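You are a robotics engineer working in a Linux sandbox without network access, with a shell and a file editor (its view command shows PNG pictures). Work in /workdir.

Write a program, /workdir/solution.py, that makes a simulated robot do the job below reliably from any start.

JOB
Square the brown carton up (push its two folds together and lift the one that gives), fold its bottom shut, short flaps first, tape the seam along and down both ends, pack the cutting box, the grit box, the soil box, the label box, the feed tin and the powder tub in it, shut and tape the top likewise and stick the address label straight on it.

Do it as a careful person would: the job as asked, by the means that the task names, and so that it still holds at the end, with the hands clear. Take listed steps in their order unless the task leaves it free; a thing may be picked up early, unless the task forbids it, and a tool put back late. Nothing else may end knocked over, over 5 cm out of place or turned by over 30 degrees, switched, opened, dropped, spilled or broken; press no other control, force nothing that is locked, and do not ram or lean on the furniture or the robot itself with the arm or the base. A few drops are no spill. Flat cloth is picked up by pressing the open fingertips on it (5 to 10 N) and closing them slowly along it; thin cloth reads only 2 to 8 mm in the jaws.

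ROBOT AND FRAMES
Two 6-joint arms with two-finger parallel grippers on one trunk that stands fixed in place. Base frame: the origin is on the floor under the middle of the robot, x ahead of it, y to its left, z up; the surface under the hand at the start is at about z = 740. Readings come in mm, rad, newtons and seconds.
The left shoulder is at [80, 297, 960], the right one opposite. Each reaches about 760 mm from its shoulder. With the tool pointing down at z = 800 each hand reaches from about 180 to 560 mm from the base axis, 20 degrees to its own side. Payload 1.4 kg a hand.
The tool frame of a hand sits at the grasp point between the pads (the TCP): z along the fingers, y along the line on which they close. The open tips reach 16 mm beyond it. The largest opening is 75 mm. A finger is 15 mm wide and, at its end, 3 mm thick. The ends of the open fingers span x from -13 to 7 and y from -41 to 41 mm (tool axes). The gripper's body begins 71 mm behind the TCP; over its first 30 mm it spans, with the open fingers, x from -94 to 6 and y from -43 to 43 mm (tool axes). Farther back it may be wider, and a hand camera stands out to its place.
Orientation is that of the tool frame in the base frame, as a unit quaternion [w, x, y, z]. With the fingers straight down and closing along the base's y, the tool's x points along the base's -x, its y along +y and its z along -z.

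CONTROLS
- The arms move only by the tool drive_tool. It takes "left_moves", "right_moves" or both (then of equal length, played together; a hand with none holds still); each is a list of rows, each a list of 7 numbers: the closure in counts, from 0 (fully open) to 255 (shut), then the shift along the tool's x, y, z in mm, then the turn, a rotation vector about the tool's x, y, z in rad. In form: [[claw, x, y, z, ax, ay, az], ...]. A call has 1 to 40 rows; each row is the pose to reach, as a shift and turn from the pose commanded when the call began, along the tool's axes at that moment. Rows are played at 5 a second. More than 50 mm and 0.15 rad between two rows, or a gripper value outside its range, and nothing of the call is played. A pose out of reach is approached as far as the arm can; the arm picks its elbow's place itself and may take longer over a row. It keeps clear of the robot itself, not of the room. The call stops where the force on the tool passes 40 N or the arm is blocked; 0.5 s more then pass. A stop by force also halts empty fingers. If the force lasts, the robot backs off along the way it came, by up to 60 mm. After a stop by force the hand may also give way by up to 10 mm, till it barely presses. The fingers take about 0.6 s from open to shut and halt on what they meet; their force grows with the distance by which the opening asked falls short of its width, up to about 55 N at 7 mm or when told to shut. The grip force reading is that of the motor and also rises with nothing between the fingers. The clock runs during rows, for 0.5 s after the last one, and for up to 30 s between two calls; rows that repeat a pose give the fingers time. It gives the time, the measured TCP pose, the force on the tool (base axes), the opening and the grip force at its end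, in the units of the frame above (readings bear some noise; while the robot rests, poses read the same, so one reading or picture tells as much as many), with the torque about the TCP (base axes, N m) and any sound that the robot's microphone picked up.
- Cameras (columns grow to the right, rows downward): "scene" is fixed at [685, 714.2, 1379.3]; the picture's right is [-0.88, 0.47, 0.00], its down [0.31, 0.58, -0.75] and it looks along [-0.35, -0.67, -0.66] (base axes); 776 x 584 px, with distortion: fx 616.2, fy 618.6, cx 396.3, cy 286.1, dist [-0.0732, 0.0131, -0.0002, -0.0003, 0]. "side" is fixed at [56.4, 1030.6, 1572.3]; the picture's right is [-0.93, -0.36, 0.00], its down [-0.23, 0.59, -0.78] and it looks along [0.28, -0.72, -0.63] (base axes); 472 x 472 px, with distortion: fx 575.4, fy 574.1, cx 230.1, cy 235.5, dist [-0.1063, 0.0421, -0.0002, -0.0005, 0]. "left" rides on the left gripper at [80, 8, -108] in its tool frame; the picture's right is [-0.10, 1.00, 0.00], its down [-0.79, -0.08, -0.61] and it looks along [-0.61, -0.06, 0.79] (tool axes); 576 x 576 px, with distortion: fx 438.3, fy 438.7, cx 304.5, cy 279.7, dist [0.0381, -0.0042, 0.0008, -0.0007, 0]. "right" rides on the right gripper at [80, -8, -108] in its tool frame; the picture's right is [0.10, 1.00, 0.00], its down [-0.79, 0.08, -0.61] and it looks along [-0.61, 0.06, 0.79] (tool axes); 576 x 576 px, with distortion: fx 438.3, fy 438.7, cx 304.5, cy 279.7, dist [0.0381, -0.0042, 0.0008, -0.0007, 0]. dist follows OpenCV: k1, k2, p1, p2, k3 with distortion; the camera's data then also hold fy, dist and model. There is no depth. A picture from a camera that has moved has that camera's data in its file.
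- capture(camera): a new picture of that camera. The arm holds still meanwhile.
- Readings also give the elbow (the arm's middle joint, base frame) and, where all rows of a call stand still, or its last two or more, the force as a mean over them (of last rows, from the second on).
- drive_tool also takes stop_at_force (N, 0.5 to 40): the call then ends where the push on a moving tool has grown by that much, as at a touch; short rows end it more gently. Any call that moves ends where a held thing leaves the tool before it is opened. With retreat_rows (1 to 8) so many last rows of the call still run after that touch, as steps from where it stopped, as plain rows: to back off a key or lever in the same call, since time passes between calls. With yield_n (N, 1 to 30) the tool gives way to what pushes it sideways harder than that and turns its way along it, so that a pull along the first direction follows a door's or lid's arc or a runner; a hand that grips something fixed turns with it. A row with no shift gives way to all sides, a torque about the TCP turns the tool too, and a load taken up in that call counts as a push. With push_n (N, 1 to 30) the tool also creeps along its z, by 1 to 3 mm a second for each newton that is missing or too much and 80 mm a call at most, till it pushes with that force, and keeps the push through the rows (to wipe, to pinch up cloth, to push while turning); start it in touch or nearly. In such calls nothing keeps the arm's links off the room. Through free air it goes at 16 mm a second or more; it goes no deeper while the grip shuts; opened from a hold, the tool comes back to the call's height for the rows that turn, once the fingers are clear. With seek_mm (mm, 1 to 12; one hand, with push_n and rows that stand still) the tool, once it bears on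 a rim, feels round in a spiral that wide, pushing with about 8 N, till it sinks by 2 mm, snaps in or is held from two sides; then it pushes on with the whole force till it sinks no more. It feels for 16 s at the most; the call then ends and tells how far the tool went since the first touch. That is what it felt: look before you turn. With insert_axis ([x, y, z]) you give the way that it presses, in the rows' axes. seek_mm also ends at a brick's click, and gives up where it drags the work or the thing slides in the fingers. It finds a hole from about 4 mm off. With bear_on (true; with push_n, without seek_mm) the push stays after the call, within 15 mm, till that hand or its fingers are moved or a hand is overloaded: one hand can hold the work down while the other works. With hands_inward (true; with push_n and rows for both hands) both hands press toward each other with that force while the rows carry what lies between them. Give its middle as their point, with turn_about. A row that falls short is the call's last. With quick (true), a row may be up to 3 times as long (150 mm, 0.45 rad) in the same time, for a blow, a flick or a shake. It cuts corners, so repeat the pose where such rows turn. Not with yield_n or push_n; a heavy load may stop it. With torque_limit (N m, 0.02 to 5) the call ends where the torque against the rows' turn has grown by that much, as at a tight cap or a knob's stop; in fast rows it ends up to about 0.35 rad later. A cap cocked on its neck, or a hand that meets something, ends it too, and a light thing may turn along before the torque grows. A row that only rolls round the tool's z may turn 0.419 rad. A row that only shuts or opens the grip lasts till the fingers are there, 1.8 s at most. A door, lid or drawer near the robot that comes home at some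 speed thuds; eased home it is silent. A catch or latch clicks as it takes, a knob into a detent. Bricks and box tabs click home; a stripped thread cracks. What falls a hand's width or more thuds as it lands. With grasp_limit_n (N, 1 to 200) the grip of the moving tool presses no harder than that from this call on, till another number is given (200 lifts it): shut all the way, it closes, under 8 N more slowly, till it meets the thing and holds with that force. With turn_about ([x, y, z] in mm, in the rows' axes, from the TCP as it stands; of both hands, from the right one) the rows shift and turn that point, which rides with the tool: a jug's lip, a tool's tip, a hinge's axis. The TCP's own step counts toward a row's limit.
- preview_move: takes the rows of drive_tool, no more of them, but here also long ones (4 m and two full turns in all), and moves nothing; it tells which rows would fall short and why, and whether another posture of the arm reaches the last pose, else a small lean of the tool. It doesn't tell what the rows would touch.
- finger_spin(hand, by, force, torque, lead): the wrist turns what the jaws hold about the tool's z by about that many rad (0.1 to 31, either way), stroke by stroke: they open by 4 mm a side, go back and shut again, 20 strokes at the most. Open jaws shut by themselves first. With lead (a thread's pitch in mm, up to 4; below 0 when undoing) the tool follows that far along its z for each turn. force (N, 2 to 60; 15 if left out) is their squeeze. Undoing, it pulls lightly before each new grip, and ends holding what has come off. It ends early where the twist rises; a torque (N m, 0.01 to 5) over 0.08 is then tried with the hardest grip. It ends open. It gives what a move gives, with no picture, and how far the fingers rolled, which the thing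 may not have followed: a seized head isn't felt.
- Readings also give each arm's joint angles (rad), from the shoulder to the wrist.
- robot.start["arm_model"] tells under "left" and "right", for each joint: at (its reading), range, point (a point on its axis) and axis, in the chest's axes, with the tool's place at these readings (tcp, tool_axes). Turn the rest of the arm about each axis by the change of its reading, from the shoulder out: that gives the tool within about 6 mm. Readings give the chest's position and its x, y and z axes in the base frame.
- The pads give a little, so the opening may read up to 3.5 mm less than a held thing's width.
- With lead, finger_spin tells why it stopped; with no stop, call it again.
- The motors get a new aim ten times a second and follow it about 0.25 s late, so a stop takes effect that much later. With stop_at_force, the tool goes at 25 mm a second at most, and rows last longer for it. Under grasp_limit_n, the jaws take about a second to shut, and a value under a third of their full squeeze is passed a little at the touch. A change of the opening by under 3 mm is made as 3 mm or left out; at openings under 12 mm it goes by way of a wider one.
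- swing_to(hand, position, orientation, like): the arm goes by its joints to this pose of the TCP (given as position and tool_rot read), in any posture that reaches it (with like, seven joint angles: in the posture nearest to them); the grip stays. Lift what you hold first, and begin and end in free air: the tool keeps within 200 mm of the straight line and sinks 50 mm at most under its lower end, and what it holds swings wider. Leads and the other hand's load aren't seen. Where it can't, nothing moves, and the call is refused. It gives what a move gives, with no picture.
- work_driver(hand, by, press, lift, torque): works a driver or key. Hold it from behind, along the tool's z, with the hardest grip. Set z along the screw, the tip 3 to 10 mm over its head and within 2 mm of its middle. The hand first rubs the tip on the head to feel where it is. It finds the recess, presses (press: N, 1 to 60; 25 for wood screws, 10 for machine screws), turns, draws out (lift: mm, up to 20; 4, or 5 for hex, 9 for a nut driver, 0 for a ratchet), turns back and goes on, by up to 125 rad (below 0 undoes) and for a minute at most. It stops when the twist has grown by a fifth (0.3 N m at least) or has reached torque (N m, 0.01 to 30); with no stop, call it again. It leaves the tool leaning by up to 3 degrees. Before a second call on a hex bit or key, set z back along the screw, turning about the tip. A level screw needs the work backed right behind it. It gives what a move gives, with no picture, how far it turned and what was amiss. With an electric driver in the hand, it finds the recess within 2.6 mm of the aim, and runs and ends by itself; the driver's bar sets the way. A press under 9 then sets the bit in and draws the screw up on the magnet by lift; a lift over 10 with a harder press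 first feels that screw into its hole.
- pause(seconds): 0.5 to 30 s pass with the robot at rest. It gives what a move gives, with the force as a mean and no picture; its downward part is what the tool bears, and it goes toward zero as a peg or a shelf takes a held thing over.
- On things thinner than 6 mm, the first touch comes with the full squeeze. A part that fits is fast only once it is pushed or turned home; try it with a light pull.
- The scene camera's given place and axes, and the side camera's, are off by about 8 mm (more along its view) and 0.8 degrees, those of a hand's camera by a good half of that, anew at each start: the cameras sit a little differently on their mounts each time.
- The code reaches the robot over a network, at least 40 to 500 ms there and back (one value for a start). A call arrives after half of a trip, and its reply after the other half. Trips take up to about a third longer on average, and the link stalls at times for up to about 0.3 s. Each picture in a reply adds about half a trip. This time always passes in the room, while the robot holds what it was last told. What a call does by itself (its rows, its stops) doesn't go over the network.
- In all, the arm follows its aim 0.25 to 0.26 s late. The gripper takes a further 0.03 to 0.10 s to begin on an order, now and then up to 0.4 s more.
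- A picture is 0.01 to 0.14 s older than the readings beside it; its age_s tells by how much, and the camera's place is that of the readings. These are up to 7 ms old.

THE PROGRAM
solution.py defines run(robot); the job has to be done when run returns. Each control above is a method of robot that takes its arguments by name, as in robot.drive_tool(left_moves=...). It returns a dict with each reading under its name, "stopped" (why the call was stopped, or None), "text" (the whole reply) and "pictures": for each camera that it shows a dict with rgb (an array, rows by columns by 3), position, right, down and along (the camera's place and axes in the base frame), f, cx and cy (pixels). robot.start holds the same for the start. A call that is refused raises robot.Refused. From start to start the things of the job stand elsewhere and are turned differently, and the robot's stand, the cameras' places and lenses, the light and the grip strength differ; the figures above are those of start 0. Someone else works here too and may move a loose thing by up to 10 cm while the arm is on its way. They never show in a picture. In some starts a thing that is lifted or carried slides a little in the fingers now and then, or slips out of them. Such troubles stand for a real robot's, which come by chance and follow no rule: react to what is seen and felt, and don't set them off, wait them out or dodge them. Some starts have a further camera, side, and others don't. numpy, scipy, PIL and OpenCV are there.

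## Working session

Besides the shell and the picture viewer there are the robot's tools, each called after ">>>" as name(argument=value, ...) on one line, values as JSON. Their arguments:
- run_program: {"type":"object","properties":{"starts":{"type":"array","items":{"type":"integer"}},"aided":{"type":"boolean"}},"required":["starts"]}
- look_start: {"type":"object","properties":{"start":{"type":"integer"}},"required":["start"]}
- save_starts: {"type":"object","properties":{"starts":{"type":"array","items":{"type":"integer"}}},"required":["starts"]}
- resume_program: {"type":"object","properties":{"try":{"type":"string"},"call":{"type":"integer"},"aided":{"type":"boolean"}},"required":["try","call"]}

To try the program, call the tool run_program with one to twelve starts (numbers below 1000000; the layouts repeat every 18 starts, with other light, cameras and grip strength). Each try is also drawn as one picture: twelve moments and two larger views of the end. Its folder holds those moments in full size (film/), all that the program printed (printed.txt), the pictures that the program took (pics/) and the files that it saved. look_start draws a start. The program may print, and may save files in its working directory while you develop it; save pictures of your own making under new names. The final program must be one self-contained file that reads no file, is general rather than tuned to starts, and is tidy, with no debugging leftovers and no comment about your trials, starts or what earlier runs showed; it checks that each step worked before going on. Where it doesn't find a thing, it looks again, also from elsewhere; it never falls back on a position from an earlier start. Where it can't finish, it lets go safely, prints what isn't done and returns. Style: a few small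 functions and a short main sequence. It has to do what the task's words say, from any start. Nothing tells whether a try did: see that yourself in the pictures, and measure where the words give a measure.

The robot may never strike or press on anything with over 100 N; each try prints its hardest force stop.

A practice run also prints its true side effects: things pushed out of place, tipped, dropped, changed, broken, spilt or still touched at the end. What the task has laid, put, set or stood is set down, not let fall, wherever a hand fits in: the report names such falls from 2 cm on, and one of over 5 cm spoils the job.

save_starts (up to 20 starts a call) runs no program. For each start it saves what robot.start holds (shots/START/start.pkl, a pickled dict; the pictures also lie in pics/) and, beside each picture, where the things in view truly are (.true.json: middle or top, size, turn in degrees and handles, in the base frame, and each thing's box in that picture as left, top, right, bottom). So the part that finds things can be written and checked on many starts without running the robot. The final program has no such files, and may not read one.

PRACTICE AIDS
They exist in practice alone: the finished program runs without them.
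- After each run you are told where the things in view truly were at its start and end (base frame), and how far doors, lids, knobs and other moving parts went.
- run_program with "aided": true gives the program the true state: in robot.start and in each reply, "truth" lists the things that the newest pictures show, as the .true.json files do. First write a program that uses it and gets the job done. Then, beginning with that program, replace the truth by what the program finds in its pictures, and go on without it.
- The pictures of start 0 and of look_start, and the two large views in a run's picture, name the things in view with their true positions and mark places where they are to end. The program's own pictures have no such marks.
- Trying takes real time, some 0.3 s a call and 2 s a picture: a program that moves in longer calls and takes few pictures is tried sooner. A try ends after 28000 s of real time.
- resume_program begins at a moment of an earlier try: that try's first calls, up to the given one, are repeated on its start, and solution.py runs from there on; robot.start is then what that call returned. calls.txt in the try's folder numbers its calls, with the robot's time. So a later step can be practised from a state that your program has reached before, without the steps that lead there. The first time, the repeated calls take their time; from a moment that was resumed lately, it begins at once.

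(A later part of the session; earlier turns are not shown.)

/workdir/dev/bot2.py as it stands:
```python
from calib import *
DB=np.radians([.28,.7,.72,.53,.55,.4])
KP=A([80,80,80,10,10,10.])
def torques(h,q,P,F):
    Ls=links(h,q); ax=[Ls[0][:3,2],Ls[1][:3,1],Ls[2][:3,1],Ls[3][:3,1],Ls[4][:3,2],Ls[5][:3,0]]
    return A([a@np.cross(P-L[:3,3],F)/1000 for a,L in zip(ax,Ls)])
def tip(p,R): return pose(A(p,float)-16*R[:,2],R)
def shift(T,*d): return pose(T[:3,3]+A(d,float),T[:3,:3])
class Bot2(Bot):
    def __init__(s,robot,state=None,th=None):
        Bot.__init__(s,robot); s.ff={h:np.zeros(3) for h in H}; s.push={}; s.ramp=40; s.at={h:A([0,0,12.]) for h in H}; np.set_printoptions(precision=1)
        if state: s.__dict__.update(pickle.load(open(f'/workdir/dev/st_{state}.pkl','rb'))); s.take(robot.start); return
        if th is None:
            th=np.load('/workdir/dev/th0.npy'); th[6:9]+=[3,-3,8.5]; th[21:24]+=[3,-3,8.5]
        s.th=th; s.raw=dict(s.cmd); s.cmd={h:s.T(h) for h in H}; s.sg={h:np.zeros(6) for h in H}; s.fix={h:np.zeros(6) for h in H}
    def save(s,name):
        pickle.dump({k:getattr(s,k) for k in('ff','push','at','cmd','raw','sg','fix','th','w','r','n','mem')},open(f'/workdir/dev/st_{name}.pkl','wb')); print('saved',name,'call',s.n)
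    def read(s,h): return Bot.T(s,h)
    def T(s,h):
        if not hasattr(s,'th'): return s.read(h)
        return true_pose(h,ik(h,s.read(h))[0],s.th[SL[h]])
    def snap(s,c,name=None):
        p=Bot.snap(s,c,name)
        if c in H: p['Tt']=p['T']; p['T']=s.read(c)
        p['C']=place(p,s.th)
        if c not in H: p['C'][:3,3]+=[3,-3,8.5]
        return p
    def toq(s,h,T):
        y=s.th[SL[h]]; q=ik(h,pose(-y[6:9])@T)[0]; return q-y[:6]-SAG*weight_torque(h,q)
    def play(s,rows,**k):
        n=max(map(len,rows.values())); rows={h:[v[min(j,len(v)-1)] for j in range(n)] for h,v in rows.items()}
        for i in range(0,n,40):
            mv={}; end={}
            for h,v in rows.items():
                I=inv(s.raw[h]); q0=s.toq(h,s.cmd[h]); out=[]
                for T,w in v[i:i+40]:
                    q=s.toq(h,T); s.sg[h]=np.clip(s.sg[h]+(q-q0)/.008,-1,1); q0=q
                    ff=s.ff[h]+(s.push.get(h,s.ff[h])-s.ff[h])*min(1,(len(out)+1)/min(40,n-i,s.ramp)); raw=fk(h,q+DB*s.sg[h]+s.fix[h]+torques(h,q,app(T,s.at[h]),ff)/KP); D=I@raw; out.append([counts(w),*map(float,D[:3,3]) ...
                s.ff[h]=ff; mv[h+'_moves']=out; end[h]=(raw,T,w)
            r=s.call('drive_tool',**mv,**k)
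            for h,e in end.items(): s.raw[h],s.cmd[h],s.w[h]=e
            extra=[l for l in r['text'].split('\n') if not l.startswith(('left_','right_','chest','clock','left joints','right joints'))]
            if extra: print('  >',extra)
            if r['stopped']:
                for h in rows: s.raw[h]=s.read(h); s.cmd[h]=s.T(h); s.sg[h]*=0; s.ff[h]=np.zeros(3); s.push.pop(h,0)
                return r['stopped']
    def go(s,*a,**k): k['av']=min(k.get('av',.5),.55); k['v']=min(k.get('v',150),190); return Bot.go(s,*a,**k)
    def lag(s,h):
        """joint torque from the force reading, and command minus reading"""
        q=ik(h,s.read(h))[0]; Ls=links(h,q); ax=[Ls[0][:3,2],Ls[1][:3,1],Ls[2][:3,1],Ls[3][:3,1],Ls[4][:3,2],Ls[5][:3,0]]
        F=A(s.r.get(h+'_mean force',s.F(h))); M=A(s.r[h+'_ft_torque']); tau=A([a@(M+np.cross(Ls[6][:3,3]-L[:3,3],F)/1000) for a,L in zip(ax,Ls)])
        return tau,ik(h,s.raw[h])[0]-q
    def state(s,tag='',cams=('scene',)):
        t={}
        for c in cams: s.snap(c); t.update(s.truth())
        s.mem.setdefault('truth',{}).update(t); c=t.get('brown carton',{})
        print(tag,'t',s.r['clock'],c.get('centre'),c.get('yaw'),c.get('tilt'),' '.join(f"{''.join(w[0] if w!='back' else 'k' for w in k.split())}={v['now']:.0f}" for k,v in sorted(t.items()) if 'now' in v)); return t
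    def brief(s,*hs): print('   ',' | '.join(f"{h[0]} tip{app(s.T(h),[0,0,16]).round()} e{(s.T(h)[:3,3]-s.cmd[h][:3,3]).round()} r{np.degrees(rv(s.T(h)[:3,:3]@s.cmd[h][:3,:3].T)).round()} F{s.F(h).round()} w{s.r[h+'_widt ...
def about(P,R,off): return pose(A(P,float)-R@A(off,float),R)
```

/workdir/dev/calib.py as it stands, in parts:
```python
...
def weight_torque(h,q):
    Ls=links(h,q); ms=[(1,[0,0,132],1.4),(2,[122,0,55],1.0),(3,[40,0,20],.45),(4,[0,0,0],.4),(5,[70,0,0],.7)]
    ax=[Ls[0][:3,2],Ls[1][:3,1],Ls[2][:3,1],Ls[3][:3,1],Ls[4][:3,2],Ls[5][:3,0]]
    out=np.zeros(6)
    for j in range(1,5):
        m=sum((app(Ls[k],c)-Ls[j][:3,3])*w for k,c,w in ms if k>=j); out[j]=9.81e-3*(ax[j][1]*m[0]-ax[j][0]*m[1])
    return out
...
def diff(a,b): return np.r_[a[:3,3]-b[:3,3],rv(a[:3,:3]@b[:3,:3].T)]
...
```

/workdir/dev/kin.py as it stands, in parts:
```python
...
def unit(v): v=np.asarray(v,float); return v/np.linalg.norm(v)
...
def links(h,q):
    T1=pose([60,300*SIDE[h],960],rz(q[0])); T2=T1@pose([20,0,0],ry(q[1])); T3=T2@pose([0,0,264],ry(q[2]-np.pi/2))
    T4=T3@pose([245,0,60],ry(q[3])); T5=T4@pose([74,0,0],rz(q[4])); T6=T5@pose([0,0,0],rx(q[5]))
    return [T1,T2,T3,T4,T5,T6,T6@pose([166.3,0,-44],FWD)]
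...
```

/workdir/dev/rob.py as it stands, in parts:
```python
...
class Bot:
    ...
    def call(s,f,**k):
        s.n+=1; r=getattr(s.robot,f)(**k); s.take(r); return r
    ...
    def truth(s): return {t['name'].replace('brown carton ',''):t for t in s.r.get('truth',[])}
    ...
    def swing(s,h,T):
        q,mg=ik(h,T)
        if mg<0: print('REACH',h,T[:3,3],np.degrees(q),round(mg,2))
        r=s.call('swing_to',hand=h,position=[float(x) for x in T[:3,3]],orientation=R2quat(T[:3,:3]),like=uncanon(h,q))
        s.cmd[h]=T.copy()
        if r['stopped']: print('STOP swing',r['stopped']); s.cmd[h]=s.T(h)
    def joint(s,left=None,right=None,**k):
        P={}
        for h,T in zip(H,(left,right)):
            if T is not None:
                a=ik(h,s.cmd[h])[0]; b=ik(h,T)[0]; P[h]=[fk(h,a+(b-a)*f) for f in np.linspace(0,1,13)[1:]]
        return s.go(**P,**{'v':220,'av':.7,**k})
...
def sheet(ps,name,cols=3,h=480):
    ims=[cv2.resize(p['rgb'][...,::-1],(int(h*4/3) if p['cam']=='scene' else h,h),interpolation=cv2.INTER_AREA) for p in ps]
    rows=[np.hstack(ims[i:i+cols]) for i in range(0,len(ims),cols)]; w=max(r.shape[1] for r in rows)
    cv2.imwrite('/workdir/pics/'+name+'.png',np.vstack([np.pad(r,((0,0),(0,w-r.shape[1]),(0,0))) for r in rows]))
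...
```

```bash
cd /workdir/dev; cat > fr2.py <<'E'
from bot2 import *
import glob
try:
    import matplotlib; print('mpl')
except Exception as e: print(e)
np.set_printoptions(precision=2)
D=pickle.load(open('fr_2507.pkl','rb')); h='left'
c=A([d[h]['c'] for d in D]); q=A([d[h]['q'] for d in D]); e=np.degrees(c-q); dq=np.degrees(np.diff(q,axis=0,prepend=q[:1])); G=A([weight_torque(h,x) for x in q])
def tau(d):
    Ls=links(h,d['q']); ax=[Ls[0][:3,2],Ls[1][:3,1],Ls[2][:3,1],Ls[3][:3,1],Ls[4][:3,2],Ls[5][:3,0]]
    return A([a@(d['M']+np.cross(Ls[6][:3,3]-L[:3,3],d['F'])/1000) for a,L in zip(ax,Ls)])
t=A([tau(d[h]) for d in D])
for j in range(6):
    w=np.polyfit(np.radians(e[:,j]),t[:,j],1); print(j,w,np.std(np.polyval(w,np.radians(e[:,j]))-t[:,j]))
for i in range(30): print(i,np.array2string(dq[i],formatter={'float':lambda x:'%6.1f'%x}),np.array2string(e[i],formatter={'float':lambda x:'%5.2f'%x}),np.array2string(t[i],formatter={'float':lambda x:'%5.2f'%x}))
E
python3 fr2.py
```

```text
No module named 'matplotlib'
0 [-17.4    0.06] 0.34335777479197455
1 [11.94  0.07] 0.5169322373237195
2 [-67.89   0.1 ] 0.8340877946642457
3 [20.93  0.09] 0.7152452274299177
4 [-1.49  0.01] 0.11979908254097184
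5 [-3.73  0.  ] 0.06263257530457032
0 [   0.0    0.0    0.0    0.0    0.0    0.0] [-0.37  0.92 -0.95  0.07  0.22 -0.60] [ 0.19  0.40  1.24  0.82  0.20  0.12]
1 [  32.8   14.1   -7.9   -5.7  -18.5   15.1] [ 0.39  0.34 -0.54 -0.02 -0.59  0.44] [-0.23  0.52  1.51  1.06  0.09 -0.03]
2 [   0.2    0.0   -0.1    0.1    0.0    0.1] [ 0.22  0.33 -0.49 -0.11 -0.59  0.38] [-0.47  0.47  0.92  0.52 -0.09 -0.06]
3 [   2.2   -0.2   -2.2    1.2   -1.4   -2.2] [ 0.14 -0.53 -0.26 -0.07 -0.65 -0.62] [ 0.03  0.24  0.29  0.06  0.10  0.05]
4 [ -26.4  -50.0   38.0   -6.9   10.2   28.7] [-0.21 -0.38  0.42 -0.27  0.34  0.48] [ 0.21 -0.26 -0.62 -0.23  0.07 -0.01]
5 [  -3.2   -1.4    3.2    0.9   -0.4    3.5] [-0.30 -0.20  0.60  0.10 -0.14  0.45] [ 0.15 -0.31 -1.03 -0.58  0.08  0.04]
6 [  23.8   11.4  -18.2    4.5   -7.4  -59.9] [ 0.66  0.49 -0.67  0.28 -0.77 -0.05] [-0.23  0.26  0.55  0.22  0.00  0.03]
7 [   1.5    2.2   -2.0   -1.9    0.1    1.3] [ 0.32  0.14 -0.31 -0.82  0.32  0.64] [-0.22  0.36  1.19  0.72  0.03  0.03]
8 [  -0.0    0.0   -0.0    0.0    0.0   -0.0] [ 0.33  0.12 -0.27 -0.84  0.31  0.64] [-0.26  0.28  0.82  0.47 -0.06 -0.04]
9 [ -25.3   40.7  -48.3   10.6   29.4   49.4] [-0.14  0.90 -0.62  0.11  0.63  0.49] [ 0.73  0.90  2.06  1.62  0.02 -0.18]
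10 [  -2.0    2.1    2.6   -2.8   -2.2   -2.4] [-0.13  1.64 -1.12  0.29 -0.63 -0.17] [ 0.13 -0.49 -0.22  0.13  0.17  0.08]
11 [  16.3  -17.4   26.5  -35.0  -22.1   -9.3] [ 0.27 -0.96  1.08 -1.16 -0.55 -0.67] [ 0.05 -0.25 -1.15 -0.88  0.13  0.09]
12 [  -3.1   -0.1   -1.5   -1.7    1.1   -1.8] [-0.14  0.14 -0.49 -0.63  0.26 -0.24] [ 0.42  0.67  1.52  1.02  0.12  0.08]
13 [  23.1  -25.3   20.8   28.4   -9.8   12.7] [ 0.27 -0.43  0.24  0.81 -0.60  0.45] [-0.22 -0.17 -1.00 -0.78 -0.21 -0.02]
14 [   0.0    0.0    0.0    0.0    0.0    0.0] [ 0.27 -0.43  0.24  0.81 -0.60  0.45] [-0.04 -0.10 -0.41 -0.36 -0.04  0.02]
15 [   3.5    0.0    1.5   -2.7    0.7   -2.9] [ 0.45  0.17  0.35 -0.49  0.21 -0.16] [-0.03 -0.39 -0.84 -0.37 -0.13  0.02]
16 [ -51.3    4.7   -0.5    6.2   17.3  -10.1] [-0.04  0.06 -0.09  0.21  0.52 -0.16] [-0.02  0.52  1.20  0.50 -0.04  0.01]
17 [   3.0   -1.9    2.3    0.2   -0.4    2.4] [ 0.19 -0.45  0.32  0.65 -0.34  0.37] [-0.05 -0.22 -0.70 -0.45 -0.03 -0.01]
18 [  34.1   53.5  -67.8   15.2  -29.7  -13.2] [ 0.03 -0.11  1.17 -0.84 -0.68 -0.94] [-1.30  1.59  2.43  1.82  0.20  0.10]
19 [   2.5   -1.2    0.5   -2.0    1.8    0.1] [ 0.29 -1.54  1.32 -0.92  0.47  0.11] [ 1.31 -1.08 -2.33 -2.09 -0.01 -0.00]
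20 [   0.1   -0.1    0.2   -0.2    0.2   -0.0] [ 0.19 -1.43  1.15 -0.72  0.27  0.14] [ 1.00 -0.83 -1.35 -1.04  0.03 -0.01]
21 [ -26.4  -12.9   42.2  -34.0    2.2   23.8] [-0.21 -0.88  0.52 -0.61  0.34  0.35] [ 0.38 -0.06 -0.30 -0.18  0.08 -0.03]
22 [  -2.2   -0.1    3.1   -3.2   -0.2   -2.8] [-0.20  0.16  0.17 -0.15 -0.18 -0.24] [ 0.10 -0.44 -1.01 -0.63 -0.00  0.09]
23 [  -3.5    6.3  -40.2   33.8   48.1  -34.4] [-0.42  1.06 -1.02  0.62  0.88 -0.46] [ 0.18  0.81  1.74  1.51 -0.09  0.05]
24 [   1.8    3.1    0.5   -1.3    4.0   -2.8] [ 0.23  0.62 -0.08 -0.06  0.71 -0.44] [ 0.51  1.20  2.05  1.60 -0.06  0.10]
25 [  -3.2  -27.2   61.5  -47.0  -34.8   27.9] [-0.13 -0.76  0.79 -0.82 -0.60  0.37] [ 0.14 -0.28 -1.51 -1.03  0.10 -0.01]
26 [  -0.0    0.0    0.0    0.1    0.0   -0.0] [-0.12 -0.80  0.76 -0.87 -0.60  0.37] [ 0.15 -0.12 -0.73 -0.49  0.08 -0.07]
27 [   2.4    0.1   -0.1    0.9    1.1   -1.4] [ 0.20  0.35 -0.55  0.53  0.70 -0.40] [ 0.05  0.15  0.75  0.49 -0.01  0.04]
28 [   8.1   -1.1  -16.8   41.6   14.9   -1.3] [-0.06 -0.75 -0.43  0.31  0.63 -0.68] [-0.18  0.32  0.12 -0.25 -0.15  0.03]
29 [   3.7    1.3   -3.2   -1.0    3.9   -3.4] [ 0.13  0.87 -0.67 -0.52  0.54 -0.64] [-0.31 -0.03 -0.04  0.04 -0.22 -0.04]
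```

```bash
cd /workdir/dev; python3 - <<'E'
s=open('bot2.py').read()
s=s.replace("DB=np.radians([.28,.7,.72,.53,.55,.4])","DB=np.radians([.27,.57,.55,.45,.48,.39])")
s=s.replace("s.sg[h]+(q-q0)/.008","s.sg[h]+(q-q0)/.003")
s=s.replace("    def lag(s,h):","""    def settle(s,*hs,tol=1.,n=5):
        for i in range(n):
            rows={}
            for h in hs or H:
                d,a=gap(s.T(h),s.cmd[h])
                if d<tol and a<tol*.008: continue
                q=ik(h,s.read(h))[0]; err=s.toq(h,s.cmd[h])-q; e=ik(h,s.raw[h])[0]-q-torques(h,q,app(s.cmd[h],s.at[h]),s.ff[h])/KP
                sg=np.sign(err); lag=np.where(np.abs(err)>.0008,sg*np.maximum(sg*e,.75*DB),e-err)
                s.sg[h]=np.clip(lag/DB,-1,1); s.fix[h]=lag-DB*s.sg[h]; rows[h]=[(s.cmd[h],s.w[h])]*2
            if not rows: return
            s.play(rows)
    def lag(s,h):""")
s=s.replace("s.sg[h]=np.clip(s.sg[h]+(q-q0)/.003,-1,1); q0=q","s.fix[h]=s.fix[h]*np.exp(-np.abs(q-q0)/.1)*np.where((q-q0)*s.fix[h]<0,np.exp(-np.abs(q-q0)/.003),1); s.sg[h]=np.clip(s.sg[h]+(q-q0)/.003,-1,1); q0=q")
s=s.replace("s.th=th; s.raw=dict(s.cmd);","s.th=th\n        for h in H: Bot.swing(s,h,s.read(h))\n        s.raw=dict(s.cmd);")
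open('bot2.py','w').write(s)
E
cat > exp.py <<'E'
from bot2 import *
def run(robot):
    b=Bot2(robot); o=[6,0,16]
    RL=Rz(90)@DOWN; RR=Rz(-90)@DOWN
    b.joint(left=tip([429,158,830],RL),right=tip([428,-290,830],RR),wl=0,wr=0); 
    for al in (0,12,25):
        R1=Rx(-al)@RL; R2=Rx(al)@RR
        b.go(left=about([370,150,760],R1,o),right=about([389,-290,760],R2,o),v=80); b.brief()
        for i in range(3): b.settle(n=1,tol=.3); b.brief()
        for z in range(754,735,-3):
            b.go(left=about([370,150,z],R1,o),right=about([389,-290,z],R2,o),v=80); print(al,z,app(b.T('left'),o),app(b.T('right'),o),b.F('left'),b.F('right'))
        b.go(left=about([370,150,760],R1,o),right=about([389,-290,760],R2,o),v=80)
E
rm -f log.txt
```

```text
(no output)
```

>>> run_program(starts=[0], aided=true)

```text
start 0: the program ran to its end; ended at 39 s after 39 calls; force stops 0; side effects: pk gun is still touched; pk grit is still touched; picture: runs/013_start0/film.png
truly, at the start (base frame, mm): brown carton middle [429.0, 21.0, 742.0], turned -90.0 degrees; cutting box middle [272.0, 385.0, 760.0], turned 95.0 degrees; brown carton inside top [384.0, 21.0, 828.0], turned -90.0 degrees; grit box middle [316.0, 240.0, 759.0], turned 174.0 degrees; soil box middle [412.0, 363.0, 760.0], turned -18.0 degrees; label box middle [443.0, 209.0, 752.0], turned 26.0 degrees; feed tin middle [526.0, 367.0, 759.0], turned 14.0 degrees; powder tub middle [561.0, 184.0, 760.0], turned 93.0 degrees; address label middle [611.0, -191.0, 815.0], turned -98.0 degrees; brown carton front bottom flap middle [335.0, 22.0, 742.0], turned to 0.0 degrees (shut 90.0, open 0.0); brown carton left bottom flap middle [339.0, 57.0, 749.0], turned to 0.0 degrees (shut 90.0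, open 0.0); brown carton back bottom flap middle [334.0, -148.0, 752.0], turned to 0.0 degrees (shut 90.0, open 0.0); brown carton left wall middle [429.0, 56.0, 749.0], turned to 2.0 degrees (shut 90.0, open 0.0); brown carton back wall middle [428.0, -149.0, 752.0], turned to 178.0 degrees (shut 90.0, open 0.0); brown carton left top flap middle [519.0, 56.0, 749.0], turned to 0.0 degrees (shut 90.0, open 0.0); brown carton front top flap middle [523.0, 21.0, 742.0], turned to 0.0 degrees (shut 90.0, open 0.0)
truly, at the end (base frame, mm): brown carton middle [429.0, 21.0, 742.0], turned -90.0 degrees; cutting box middle [272.0, 385.0, 760.0], turned 95.0 degrees; brown carton inside top [384.0, 21.0, 828.0], turned -90.0 degrees; grit box middle [315.0, 240.0, 759.0], turned 173.0 degrees; soil box middle [412.0, 363.0, 760.0], turned -18.0 degrees; label box middle [443.0, 209.0, 752.0], turned 26.0 degrees; feed tin middle [526.0, 367.0, 759.0], turned 14.0 degrees; powder tub middle [561.0, 184.0, 760.0], turned 93.0 degrees; address label middle [611.0, -191.0, 815.0], turned -98.0 degrees; brown carton left bottom flap middle [339.0, 57.0, 749.0], turned to 0.0 degrees (shut 90.0, open 0.0); brown carton left wall middle [429.0, 56.0, 749.0], turned to 2.0 degrees (shut 90.0, open 0.0); brown carton right wall middle [428.0, -184.0, 745.0], turned to 2.0 degrees (shut 90.0, open 0.0); brown carton right bottom flap middle [338.0, -183.0, 745.0], turned to -0.0 degrees (shut 90.0, open 0.0); green tape gun middle [400.0, -459.0, 772.0], turned 19.0 degrees; brown carton front bottom flap middle [335.0, 22.0, 742.0], turned to 0.0 degrees (shut 90.0, open 0.0); brown carton back wall middle [428.0, -149.0, 752.0], turned to 178.0 degrees (shut 90.0, open 0.0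)
truly, parts that move: brown carton front bottom flap turns from 90 (shut) to 0 (open) degrees: 0 at the start, 0 to 0 on the way, 0 at the end; brown carton left bottom flap turns from 90 (shut) to 0 (open) degrees: 0 at the start, 0 to 0 on the way, 0 at the end; brown carton back bottom flap turns from 90 (shut) to 0 (open) degrees: 0 at the start, 0 to 0 on the way, 0 at the end; brown carton left wall turns from 90 (shut) to 0 (open) degrees: 2 at the start, 2 to 2 on the way, 2 at the end; brown carton back wall turns from 90 (shut) to 0 (open) degrees: 178 at the start, 178 to 178 on the way, 178 at the end; brown carton left top flap turns from 90 (shut) to 0 (open) degrees: 0 at the start, 0 to 0 on the way, 0 at the end; brown carton front top flap turns from 90 (shut) to 0 (open) degrees: 0 at the start, 0 to 0 on the way, 0 at the end; brown carton back top flap turns from 90 (shut) to 0 (open) degrees: 0 at the start, 0 to 0 on the way, 0 at the end
```

```bash
cd /workdir/dev; cat log.txt; rm log.txt
```

```text
    l tip[370. 158. 760.] e[-0.  2.  0.] r[ 0. -0. -0.] F[-0.  0.  1.] w0 | r tip[ 387. -296.  760.] e[-2.  0. -0.] r[ 0. -0.  0.] F[-0.  0.  2.] w0
    l tip[368. 156. 759.] e[-2.  0. -1.] r[0. 0. 0.] F[-2.  2.  1.] w0 | r tip[ 386. -294.  758.] e[-3.  1. -2.] r[0. 0. 0.] F[ 0.  0. -1.] w0
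    l tip[370. 157. 760.] e[ 0.  1. -0.] r[-0.  0. -0.] F[-3.  1.  1.] w0 | r tip[ 392. -297.  761.] e[ 3. -1.  1.] r[-0. -0. -0.] F[ 1.  1. -2.] w0
    l tip[371. 156. 760.] e[ 1.  0. -0.] r[ 0.  0. -0.] F[-2. -0.  1.] w0 | r tip[ 389. -296.  760.] e[ 0. -0. -0.] r[ 0. -0.  0.] F[ 2.  0. -2.] w0
0 754 [371.8 149.6 753.9] [ 389.8 -290.5  754.6] [-0.5  0.5  1.8] [-1.7  0.5  1.9]
0 751 [367.9 150.2 750.1] [ 388.4 -290.2  750. ] [0.  0.1 0.5] [0.4 0.3 0.3]
0 748 [366.7 150.1 746.7] [ 388.1 -290.4  747.8] [-0.7  1.7  0.9] [0.1 0.1 1.5]
0 745 [367.3 150.1 744. ] [ 388.5 -290.6  744. ] [0.3 0.  1.9] [-0.1  0.4  2. ]
0 742 [367.1 150.3 742.4] [ 387.8 -290.4  740.6] [-0.7  0.2  4.1] [0.  0.1 1.4]
0 739 [367.  150.2 742.2] [ 388.2 -290.4  739.7] [-1.   1.7  7.4] [0.1 0.4 3.8]
0 736 [367.1 150.1 742. ] [ 388.2 -290.4  739.7] [-3.2  2.1  8.1] [ 1.4 -0.8  6.2]
    l tip[370. 157. 758.] e[-1.  1. -0.] r[-0. -0. -0.] F[ 2. -0.  1.] w0 | r tip[ 389. -296.  758.] e[-0. -1. -1.] r[0. 0. 0.] F[ 1. -1. -1.] w0
    l tip[367. 156. 758.] e[-3. -0. -1.] r[ 0.  0. -0.] F[-2.  2.  0.] w0 | r tip[ 389. -296.  759.] e[ 0.  0. -0.] r[0. 0. 0.] F[-0. -0. -2.] w0
    l tip[371. 155. 759.] e[ 1. -0.  1.] r[-0. -0.  0.] F[-1. -0. -2.] w0 | r tip[ 389. -296.  758.] e[ 0.  0. -0.] r[-0. -0.  0.] F[ 2. -0. -1.] w0
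    l tip[370. 155. 759.] e[ 0. -1.  0.] r[-0. -0. -0.] F[-0.  0.  0.] w0 | r tip[ 388. -297.  758.] e[-1. -1. -1.] r[-0.  0. -0.] F[ 2.  1. -1.] w0
12 754 [373.4 149.3 755. ] [ 388.5 -291.   754.7] [-0.5 -0.3  1.7] [ 0.  -0.5  0.8]
12 751 [369.8 150.3 750.2] [ 386.9 -291.1  750.5] [-2.7  0.4  1.4] [-0.3 -0.2  1.2]
12 748 [368.8 150.2 746.7] [ 388.  -291.   748.5] [-0.7 -0.9  1.6] [0.5 0.4 2.1]
12 745 [370.3 150.3 745.3] [ 388.  -291.2  748.4] [0.4 0.  3.5] [-1.4  0.4  4.9]
12 742 [370.4 150.5 745.1] [ 387.9 -290.5  748.2] [ 0.4 -0.1  4.2] [-2.7  0.7  6.2]
12 739 [370.4 150.5 745. ] [ 387.5 -288.6  745.3] [-1.9 -0.5  4.9] [-1.5  1.9  8.4]
12 736 [370.3 150.1 744.8] [ 388.6 -288.6  745.2] [-1.4  1.   9. ] [-2.9  2.2  9.1]
    l tip[369. 155. 758.] e[-1. -0.  1.] r[ 0.  0. -0.] F[ 0. -2.  1.] w0 | r tip[ 389. -290.  771.] e[ 0.  6. 14.] r[ 2.  0. -0.] F[-4.  4.  9.] w0
    l tip[371. 154. 757.] e[ 1. -1. -0.] r[-0. -0.  0.] F[-2. -0.  2.] w0 | r tip[ 389. -290.  769.] e[ 0.  5. 12.] r[ 1. -0.  0.] F[-3.  4. 14.] w0
    l tip[371. 156. 758.] e[1. 0. 0.] r[-0. -0. -0.] F[ 0. -0. -2.] w0 | r tip[ 389. -291.  768.] e[ 0.  4. 11.] r[ 1. -0.  0.] F[-6.  4. 21.] w0
    l tip[370. 155. 758.] e[-0. -1.  1.] r[-0. -0. -0.] F[ 2. -0.  0.] w0 | r tip[ 393. -295.  767.] e[ 4.  1. 10.] r[ 0. -1. -0.] F[-5.  6. 26.] w0
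25 754 [371.4 149.3 759.2] [ 393.8 -289.4  769.7] [-0.8  0.5  8.4] [-6.2  6.1 26.7]
25 751 [371.3 149.1 759.1] [ 393.8 -289.4  769.7] [-1.3  0.6  9.5] [-5.1  6.2 28.1]
25 748 [371.6 148.8 759. ] [ 393.5 -289.3  768.7] [-1.5  0.8 12.2] [-6.1  5.8 28.3]
25 745 [371.7 148.4 758.6] [ 392.8 -289.4  767.3] [-2.8  1.7 15.2] [-7.9  6.4 29. ]
25 742 [372.  148.2 758.6] [ 392.6 -289.1  766.7] [-2.1  2.7 18.6] [-8.6  7.3 30.6]
25 739 [372.4 148.2 758.5] [ 393.1 -289.3  766.7] [-4.6  1.  20.7] [-7.9  7.9 30.6]
25 736 [372.7 148.  758.2] [ 393.1 -289.3  766.3] [-4.6  1.7 23.8] [-9.3  7.6 31.6]
```

```bash
cd /workdir/dev; cat > exp.py <<'E'
from bot2 import *
def run(robot):
    b=Bot2(robot); o=[6,0,16]
    RL=Rz(90)@DOWN; RR=Rz(-90)@DOWN
    b.joint(left=tip([429,158,830],RL),right=tip([428,-290,830],RR),wl=0,wr=0); 
    b.go(left=tip([429,156,742],RL),right=tip([428,-284,742],RR),v=80)
    b.push={'left':A([0,0,-2.])}; b.go(left=tip([429,147,741],RL),right=tip([428,-275,742],RR),v=30)
    b.push={'left':A([0,-6,-2.]),'right':A([0,6,0.])}; b.ramp=5; b.go(left=b.cmd['left'],right=b.cmd['right'],hold=5)
    b.go(left=about([380,125,741],RL,o),right=about([389,-280,742],RR,o),v=40); t=b.state('moved'); b.brief()
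    for al,ar,zr in [(12,8,749),(12,8,750.5),(12,8,747.5),(9,8,749),(15,8,749)]:
        c=b.truth()['brown carton']; u=Rz(c['yaw'])[:,0]; pa=A(c['centre'])-120*u; pc=pa+410*u; pa[2]=741.5+14*np.sin(np.radians(al)); pc[2]=zr
        R1=Rx(-al)@RL; R2=Rx(ar)@RR
        b.push={'left':A([0,0,0.]),'right':np.zeros(3)}; b.go(left=b.cmd['left'],right=b.cmd['right'],hold=3)
        b.go(left=about(pa-6*u,R1,o),right=about(pc+6*u,R2,o),v=40,hold=2); b.settle(tol=.7)
        print('edges',app(b.T('left'),o),app(b.T('right'),o))
        b.push={'left':A([0,0,-2.])}
        b.go(left=about(pa,R1,o),right=about(pc,R2,o),v=20)
        print('edges',app(b.T('left'),o),app(b.T('right'),o))
        b.push={'left':5*u+[0,0,-3],'right':-5*u}; b.go(left=b.cmd['left'],right=b.cmd['right'],hold=3)
        print('edges',app(b.T('left'),o),app(b.T('right'),o))
        for dz,F in [(0,15),(0,25),(10,25),(25,25),(0,10)]:
            d=unit((app(b.T('left'),o)-app(b.T('right'),o))*[1.5,1,1])
            b.push={'left':-F*d+[0,0,-2],'right':F*d}; b.ramp=6
            b.go(left=about(pa,R1,o),right=about(pc+[0,0,dz],R2,o),hold=5); t=b.state(f'lean {al} {ar} {zr} {dz} {F}'); b.brief(); print(t['left wall']['now'])
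            if t['left wall']['now']>6 or abs(b.F('left')[1])<4: break
        if t['left wall']['now']>6: break
    b.save('a'); b.snap('left'); b.snap('right')
    sheet([b.log[i] for i in (-3,-2,-1)],'a',3,480)
E
rm -f log.txt
```

```text
(no output)
```

>>> run_program(starts=[0], aided=true)

```text
start 0: the program ran to its end; ended at 29 s after 25 calls; force stops 0; side effects: pk carton is still touched; pk carton right is still touched; pk carton back is still touched; pk carton left is still touched; picture: runs/014_start0/film.png
truly, at the start (base frame, mm): brown carton middle [429.0, 21.0, 742.0], turned -90.0 degrees; cutting box middle [272.0, 385.0, 760.0], turned 95.0 degrees; brown carton inside top [384.0, 21.0, 828.0], turned -90.0 degrees; grit box middle [316.0, 240.0, 759.0], turned 174.0 degrees; soil box middle [412.0, 363.0, 760.0], turned -18.0 degrees; label box middle [443.0, 209.0, 752.0], turned 26.0 degrees; feed tin middle [526.0, 367.0, 759.0], turned 14.0 degrees; powder tub middle [561.0, 184.0, 760.0], turned 93.0 degrees; address label middle [611.0, -191.0, 815.0], turned -98.0 degrees; brown carton front bottom flap middle [335.0, 22.0, 742.0], turned to 0.0 degrees (shut 90.0, open 0.0); brown carton left bottom flap middle [339.0, 57.0, 749.0], turned to 0.0 degrees (shut 90.0, open 0.0); brown carton back bottom flap middle [334.0, -148.0, 752.0], turned to 0.0 degrees (shut 90.0, open 0.0); brown carton left wall middle [429.0, 56.0, 749.0], turned to 2.0 degrees (shut 90.0, open 0.0); brown carton back wall middle [428.0, -149.0, 752.0], turned to 178.0 degrees (shut 90.0, open 0.0); brown carton left top flap middle [519.0, 56.0, 749.0], turned to 0.0 degrees (shut 90.0, open 0.0); brown carton front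 top flap middle [523.0, 21.0, 742.0], turned to 0.0 degrees (shut 90.0, open 0.0)
truly, at the end (base frame, mm): brown carton middle [398.0, 20.0, 742.0], turned -91.0 degrees; cutting box middle [272.0, 385.0, 760.0], turned 95.0 degrees; grit box middle [316.0, 240.0, 759.0], turned 174.0 degrees; soil box middle [412.0, 363.0, 760.0], turned -18.0 degrees; label box middle [446.0, 209.0, 752.0], turned 27.0 degrees; feed tin middle [526.0, 367.0, 759.0], turned 14.0 degrees; powder tub middle [561.0, 184.0, 760.0], turned 93.0 degrees; address label middle [611.0, -191.0, 815.0], turned -98.0 degrees; brown carton left wall middle [399.0, 57.0, 763.0], turned to 11.7 degrees (shut 90.0, open 0.0); brown carton left top flap middle [489.0, 55.0, 763.0], turned to 0.0 degrees (shut 90.0, open 0.0); brown carton back wall middle [395.0, -147.0, 780.0], turned to 168.3 degrees (shut 90.0, open 0.0); brown carton left bottom flap middle [309.0, 59.0, 763.0], turned to 0.0 degrees (shut 90.0, open 0.0); brown carton right top flap middle [485.0, -185.0, 759.0], turned to -0.0 degrees (shut 90.0, open 0.0); brown carton back top flap middle [489.0, -148.0, 780.0], turned to 0.0 degrees (shut 90.0, open 0.0); brown carton front top flap middle [492.0, 18.0, 742.0], turned to 0.0 degrees (shut 90.0, open 0.0); brown carton back bottom flap middle [302.0, -145.0, 780.0], turned to 0.0 degrees (shut 90.0, open 0.0)
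truly, parts that move: brown carton front bottom flap turns from 90 (shut) to 0 (open) degrees: 0 at the start, 0 to 0 on the way, 0 at the end; brown carton left bottom flap turns from 90 (shut) to 0 (open) degrees: 0 at the start, 0 to 0 on the way, 0 at the end; brown carton back bottom flap turns from 90 (shut) to 0 (open) degrees: 0 at the start, 0 to 0 on the way, 0 at the end; brown carton left wall turns from 90 (shut) to 0 (open) degrees: 2 at the start, 2 to 11.7 on the way, 11.7 at the end; brown carton back wall turns from 90 (shut) to 0 (open) degrees: 178 at the start, 168.3 to 178 on the way, 168.3 at the end; brown carton left top flap turns from 90 (shut) to 0 (open) degrees: 0 at the start, 0 to 0 on the way, 0 at the end; brown carton front top flap turns from 90 (shut) to 0 (open) degrees: 0 at the start, 0 to 0 on the way, 0 at the end; brown carton back top flap turns from 90 (shut) to 0 (open) degrees: 0 at the start, 0 to 0 on the way, 0 at the end
```

```bash
cd /workdir/dev; cat log.txt; rm log.txt
```

```text
moved t 12.0 [399.0, 14.0, 742.0] -90.0 0 kbf=0 kw=178 fbf=0 lbf=0 ltf=0 lw=2
    l tip[398. 134. 743.] e[17.  3.  2.] r[ 0. -3.  1.] F[5. 8. 2.] w0 | r tip[ 397. -283.  744.] e[8. 3. 2.] r[ 1. -2.  0.] F[ 3. -5.  1.] w0
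edges [398.8 139.9 744.5] [ 398.9 -281.9  748.8]
edges [398.3 138.  743.9] [ 399.7 -276.9  748.8]
edges [399.5 136.1 744.4] [ 396.5 -269.8  748.5]
lean 12 8 749 0 15 t 22.7 [397.0, 21.0, 742.0] -91.0 0 ktf=0 kw=178 ftf=0 lbf=0 ltf=0 lw=2
    l tip[401. 138. 744.] e[ 2. -2.  1.] r[-0. -0.  0.] F[ 2. 16.  4.] w0 | r tip[ 396. -274.  748.] e[-2.  7. -0.] r[2. 0. 0.] F[ -2. -15.   0.] w0
2.0
lean 12 8 749 0 25 t 24.9 [397.0, 20.0, 742.0] -91.0 0 ktf=0 kw=178 ftf=0 lbf=0 ltf=0 lw=2
    l tip[401. 135. 745.] e[ 2. -5.  2.] r[-1. -0.  0.] F[ 2. 26.  2.] w0 | r tip[ 396. -272.  748.] e[-3.  9.  0.] r[2. 0. 1.] F[ -1. -24.   1.] w0
2.0
lean 12 8 749 10 25 t 26.8 [398.0, 20.0, 742.0] -91.0 0 ktf=0 kw=174 ftf=0 lbf=0 ltf=0 lw=6
    l tip[401. 135. 745.] e[ 2. -5.  2.] r[-1. -0.  0.] F[ 0. 24.  1.] w0 | r tip[ 396. -272.  760.] e[-3. 10.  2.] r[2. 1. 1.] F[ -1. -24.   0.] w0
5.8
lean 12 8 749 25 25 t 28.8 [398.0, 20.0, 742.0] -91.0 0 ktf=0 kw=168 ftf=0 lbf=0 ltf=0 lw=12 rtf=-0
    l tip[401. 135. 745.] e[ 2. -5.  2.] r[-1. -0. -0.] F[-2. 24.  2.] w0 | r tip[ 398. -269.  778.] e[-1. 12.  4.] r[2. 0. 1.] F[ -0. -22.   2.] w0
11.6
saved a call 23
```

```bash
cd /workdir/dev; cat > exp.py <<'E'
from bot2 import *
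def run(robot):
    b=Bot2(robot,state='a'); o=[6,0,16]
    RL=Rz(90)@DOWN; RR=Rz(-90)@DOWN
    t=b.state(); c=t['brown carton']; u=Rz(c['yaw'])[:,0]; pa=A(c['centre'])-120*u; pa[2]=743.5; Z=A([0,0,1.])
    def C(th): return pa+240*u+170*(np.cos(np.radians(th))*u+np.sin(np.radians(th))*Z)
    L=b.cmd['left']; R2=Rx(8)@RR
    b.push={'left':3*u-2*Z,'right':-3*u}; b.go(left=L,right=about(C(12),R2,o),hold=10); b.state('relax'); b.brief()
    b.push={'left':0*u-2*Z,'right':-0*u}
    for th in (20,30,45):
        b.go(left=L,right=about(C(th),R2,o),v=60); b.state(th); b.brief()
    b.go(right=about(C(45)+25*u-10*Z,R2,o),v=60); b.state('free'); b.brief()
    b.call('pause',seconds=5); b.state('free')
    b.save('b'); b.snap('left'); b.snap('right'); b.snap('side')
    sheet([b.log[i] for i in (-4,-3,-2,-1)],'a',2,480)
E
rm -f log.txt
```

```text
(no output)
```

>>> resume_program(try="014_start0", call=23, aided=true)

```text
start 0: the program ran to its end; ended at 44 s after 16 calls; force stops 0; side effects: none; picture: runs/015_start0/film.png
truly, at the start (base frame, mm): brown carton middle [429.0, 21.0, 742.0], turned -90.0 degrees; cutting box middle [272.0, 385.0, 760.0], turned 95.0 degrees; brown carton inside top [384.0, 21.0, 828.0], turned -90.0 degrees; grit box middle [316.0, 240.0, 759.0], turned 174.0 degrees; soil box middle [412.0, 363.0, 760.0], turned -18.0 degrees; label box middle [443.0, 209.0, 752.0], turned 26.0 degrees; feed tin middle [526.0, 367.0, 759.0], turned 14.0 degrees; powder tub middle [561.0, 184.0, 760.0], turned 93.0 degrees; address label middle [611.0, -191.0, 815.0], turned -98.0 degrees; brown carton front bottom flap middle [335.0, 22.0, 742.0], turned to 0.0 degrees (shut 90.0, open 0.0); brown carton left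 bottom flap middle [339.0, 57.0, 749.0], turned to 0.0 degrees (shut 90.0, open 0.0); brown carton back bottom flap middle [334.0, -148.0, 752.0], turned to 0.0 degrees (shut 90.0, open 0.0); brown carton left wall middle [429.0, 56.0, 749.0], turned to 2.0 degrees (shut 90.0, open 0.0); brown carton back wall middle [428.0, -149.0, 752.0], turned to 178.0 degrees (shut 90.0, open 0.0); brown carton left top flap middle [519.0, 56.0, 749.0], turned to 0.0 degrees (shut 90.0, open 0.0); brown carton front top flap middle [523.0, 21.0, 742.0], turned to 0.0 degrees (shut 90.0, open 0.0)
truly, at the end (base frame, mm): brown carton middle [397.0, 20.0, 742.0], turned -92.0 degrees; cutting box middle [272.0, 385.0, 760.0], turned 95.0 degrees; brown carton inside top [352.0, 22.0, 828.0], turned -92.0 degrees; grit box middle [316.0, 240.0, 759.0], turned 174.0 degrees; soil box middle [412.0, 363.0, 760.0], turned -18.0 degrees; label box middle [447.0, 210.0, 752.0], turned 27.0 degrees; feed tin middle [526.0, 367.0, 759.0], turned 14.0 degrees; powder tub middle [561.0, 184.0, 760.0], turned 93.0 degrees; address label middle [611.0, -191.0, 815.0], turned -98.0 degrees; brown carton left wall middle [398.0, 55.0, 749.0], turned to 2.0 degrees (shut 90.0, open 0.0); brown carton left top flap middle [488.0, 52.0, 749.0], turned to 0.1 degrees (shut 90.0, open 0.0); brown carton left bottom flap middle [308.0, 58.0, 749.0], turned to 0.1 degrees (shut 90.0, open 0.0); brown carton back wall middle [391.0, -150.0, 752.0], turned to 178.0 degrees (shut 90.0, open 0.0); brown carton front top flap middle [491.0, 17.0, 742.0], turned to 0.0 degrees (shut 90.0, open 0.0); brown carton front bottom flap middle [303.0, 23.0, 742.0], turned to 0.0 degrees (shut 90.0, open 0.0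); brown carton back bottom flap middle [298.0, -147.0, 751.0], turned to 0.2 degrees (shut 90.0, open 0.0)
truly, parts that move: brown carton front bottom flap turns from 90 (shut) to 0 (open) degrees: 0 at the start, 0 to 0 on the way, 0 at the end; brown carton left bottom flap turns from 90 (shut) to 0 (open) degrees: 0 at the start, 0 to 0.1 on the way, 0.1 at the end; brown carton back bottom flap turns from 90 (shut) to 0 (open) degrees: 0 at the start, 0 to 0.2 on the way, 0.2 at the end; brown carton left wall turns from 90 (shut) to 0 (open) degrees: 2 at the start, 2 to 11.6 on the way, 2 at the end; brown carton back wall turns from 90 (shut) to 0 (open) degrees: 178 at the start, 168.3 to 178 on the way, 178 at the end; brown carton left top flap turns from 90 (shut) to 0 (open) degrees: 0 at the start, 0 to 0.1 on the way, 0.1 at the end; brown carton front top flap turns from 90 (shut) to 0 (open) degrees: 0 at the start, 0 to 0 on the way, 0 at the end; brown carton back top flap turns from 90 (shut) to 0 (open) degrees: 0 at the start, 0 to 0.2 on the way, 0.2 at the end
```

```bash
cd /workdir/dev; cat log.txt; rm log.txt
```

```text
 t 28.9 [398.0, 20.0, 742.0] -91.0 0 ktf=0 kw=168 ftf=0 lbf=0 ltf=0 lw=12 rtf=-0
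relax t 32.0 [398.0, 20.0, 746.0] -91.0 2 kbf=0 ktf=0 kw=172 ftf=0 lbf=0 ltf=0 lw=8
    l tip[402. 141. 743.] e[ 3.  1. -0.] r[ 0. -0.  0.] F[-1.  4.  4.] w0 | r tip[ 395. -274.  780.] e[ 2. -2.  2.] r[-0. -1. -1.] F[ 0. -6.  0.] w0
20 t 33.2 [397.0, 20.0, 742.0] -92.0 0 ktf=0 kw=178 fbf=0 ftf=0 lbf=0 ltf=0 lw=2
    l tip[402. 143. 742.] e[ 3.  2. -1.] r[ 1. -0.  0.] F[-2.  2.  5.] w0 | r tip[ 393. -270.  799.] e[-0. -4. -2.] r[-1.  0. -0.] F[-0. -1. -2.] w0
30 t 34.5 [397.0, 20.0, 742.0] -92.0 0 kbf=0 kw=178 fbf=0 ftf=0 lbf=0 ltf=0 lw=2
    l tip[402. 143. 743.] e[ 3.  2. -1.] r[ 1. -0.  0.] F[-2.  2.  5.] w0 | r tip[ 393. -253.  826.] e[-0. -0. -1.] r[0. 0. 0.] F[ 0. -0. -2.] w0
45 t 36.1 [397.0, 20.0, 742.0] -92.0 0 kbf=0 kw=178 fbf=0 ftf=0 lbf=0 ltf=0 lw=2
    l tip[402. 143. 743.] e[ 3.  2. -1.] r[ 1. -0.  0.] F[-3.  2.  4.] w0 | r tip[ 393. -225.  863.] e[-1.  1. -0.] r[0. 0. 0.] F[-0. -2. -1.] w0
free t 37.5 [397.0, 20.0, 742.0] -92.0 0 kbf=0 kw=178 fbf=0 ftf=0 lbf=0 ltf=0 lw=2
    l tip[402. 143. 743.] e[ 3.  2. -1.] r[ 1. -0.  0.] F[-2.  2.  5.] w0 | r tip[ 393. -250.  853.] e[-0.  1. -0.] r[0. 0. 0.] F[-1.  1.  2.] w0
free t 43.2 [397.0, 20.0, 742.0] -92.0 0 kbf=0 kw=178 fbf=0 ftf=0 lbf=0 ltf=0 lw=2
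saved b call 36
```

View /workdir/pics/a.png

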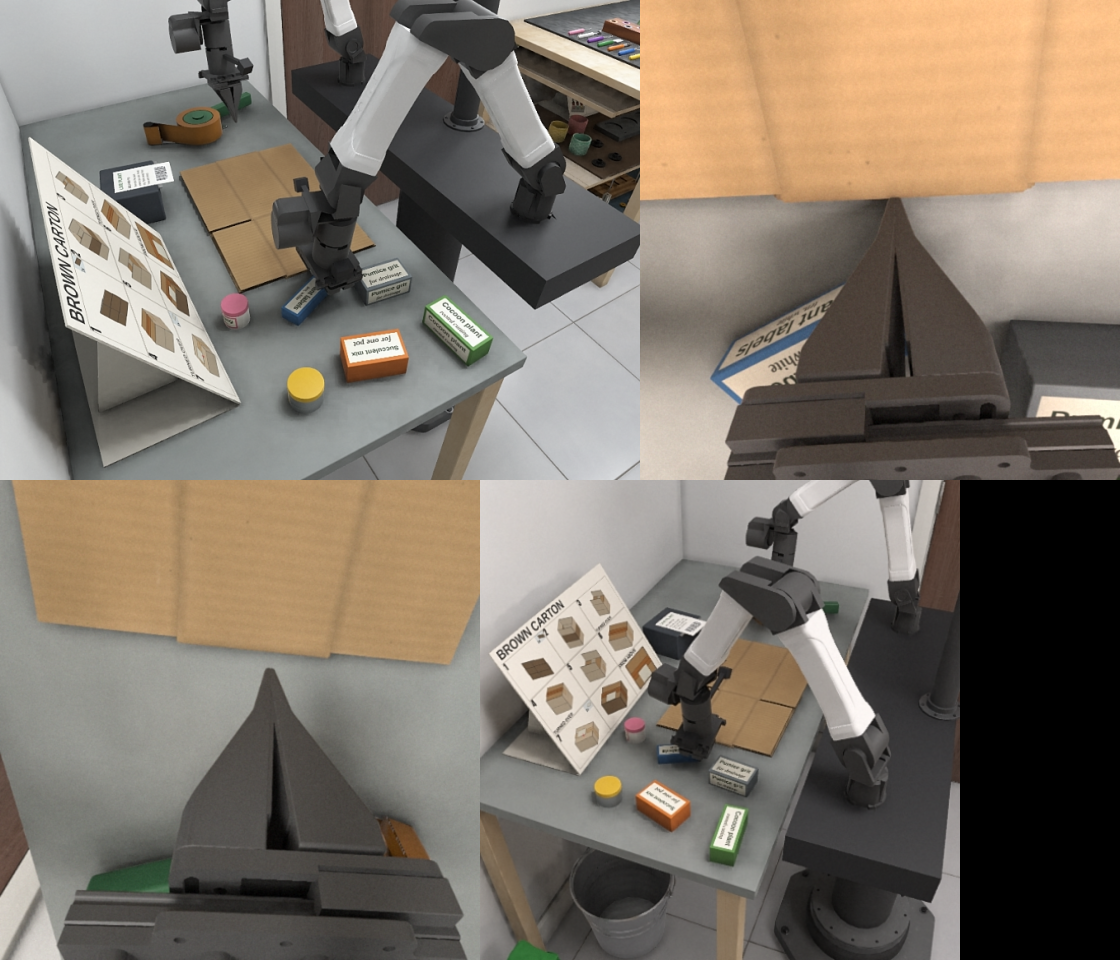

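```bash
cd /workdir/dev; cat > exp.py <<'E'
from bot2 import *
def run(robot):
    b=Bot2(robot,state='a'); o=[6,0,16]
    RL=Rz(90)@DOWN; RR=Rz(-90)@DOWN
    t=b.state(); c=t['brown carton']; u=Rz(c['yaw'])[:,0]; pa=A(c['centre'])-120*u; pa[2]=743.5; Z=A([0,0,1.])
    def e(th): return np.cos(np.radians(th))*u+np.sin(np.radians(th))*Z
    def C(th): return pa+240*u+170*e(th)
    L=b.cmd['left']; R2=Rx(8)@RR; b.ramp=40
    for th,F in ((18,18),(25,13),(35,10),(45,9),(52,8)):
        b.push={'left':F*e(th)*[1,1,0]-3*Z,'right':-F*e(th)}
        b.go(left=L,right=about(C(th),Rx(8+th*.3)@RR,o),v=40,hold=1); b.state(th); b.brief()
    b.save('b')
    b.push['left']=0*Z; b.go(left=L,hold=4); b.go(left=shift(L,0,15,50)); b.go(left=shift(L,0,100,150));  b.state('left off'); b.brief()
    for th in (60,70,80,90,100,110):
        b.push={'right':-8*e(th)}
        b.go(right=about(C(th),Rx(8+th*.3)@RR,o),v=40,hold=1); b.state(th); b.brief()
    b.push={'right':0*Z}
    for th in (100,90,80):
        b.go(right=about(C(th),Rx(8+th*.3)@RR,o),v=40,hold=1); b.state(th); b.brief()
    b.go(right=shift(b.cmd['right'],0,-40,30),v=60); b.state('free'); b.brief()
    b.call('pause',seconds=5); b.state('free')
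    b.save('c'); b.snap('left'); b.snap('right'); b.snap('side')
    sheet([b.log[i] for i in (5,8,-4,-1)],'a',2,400)
E
rm -f log.txt
```

```text
(no output)
```

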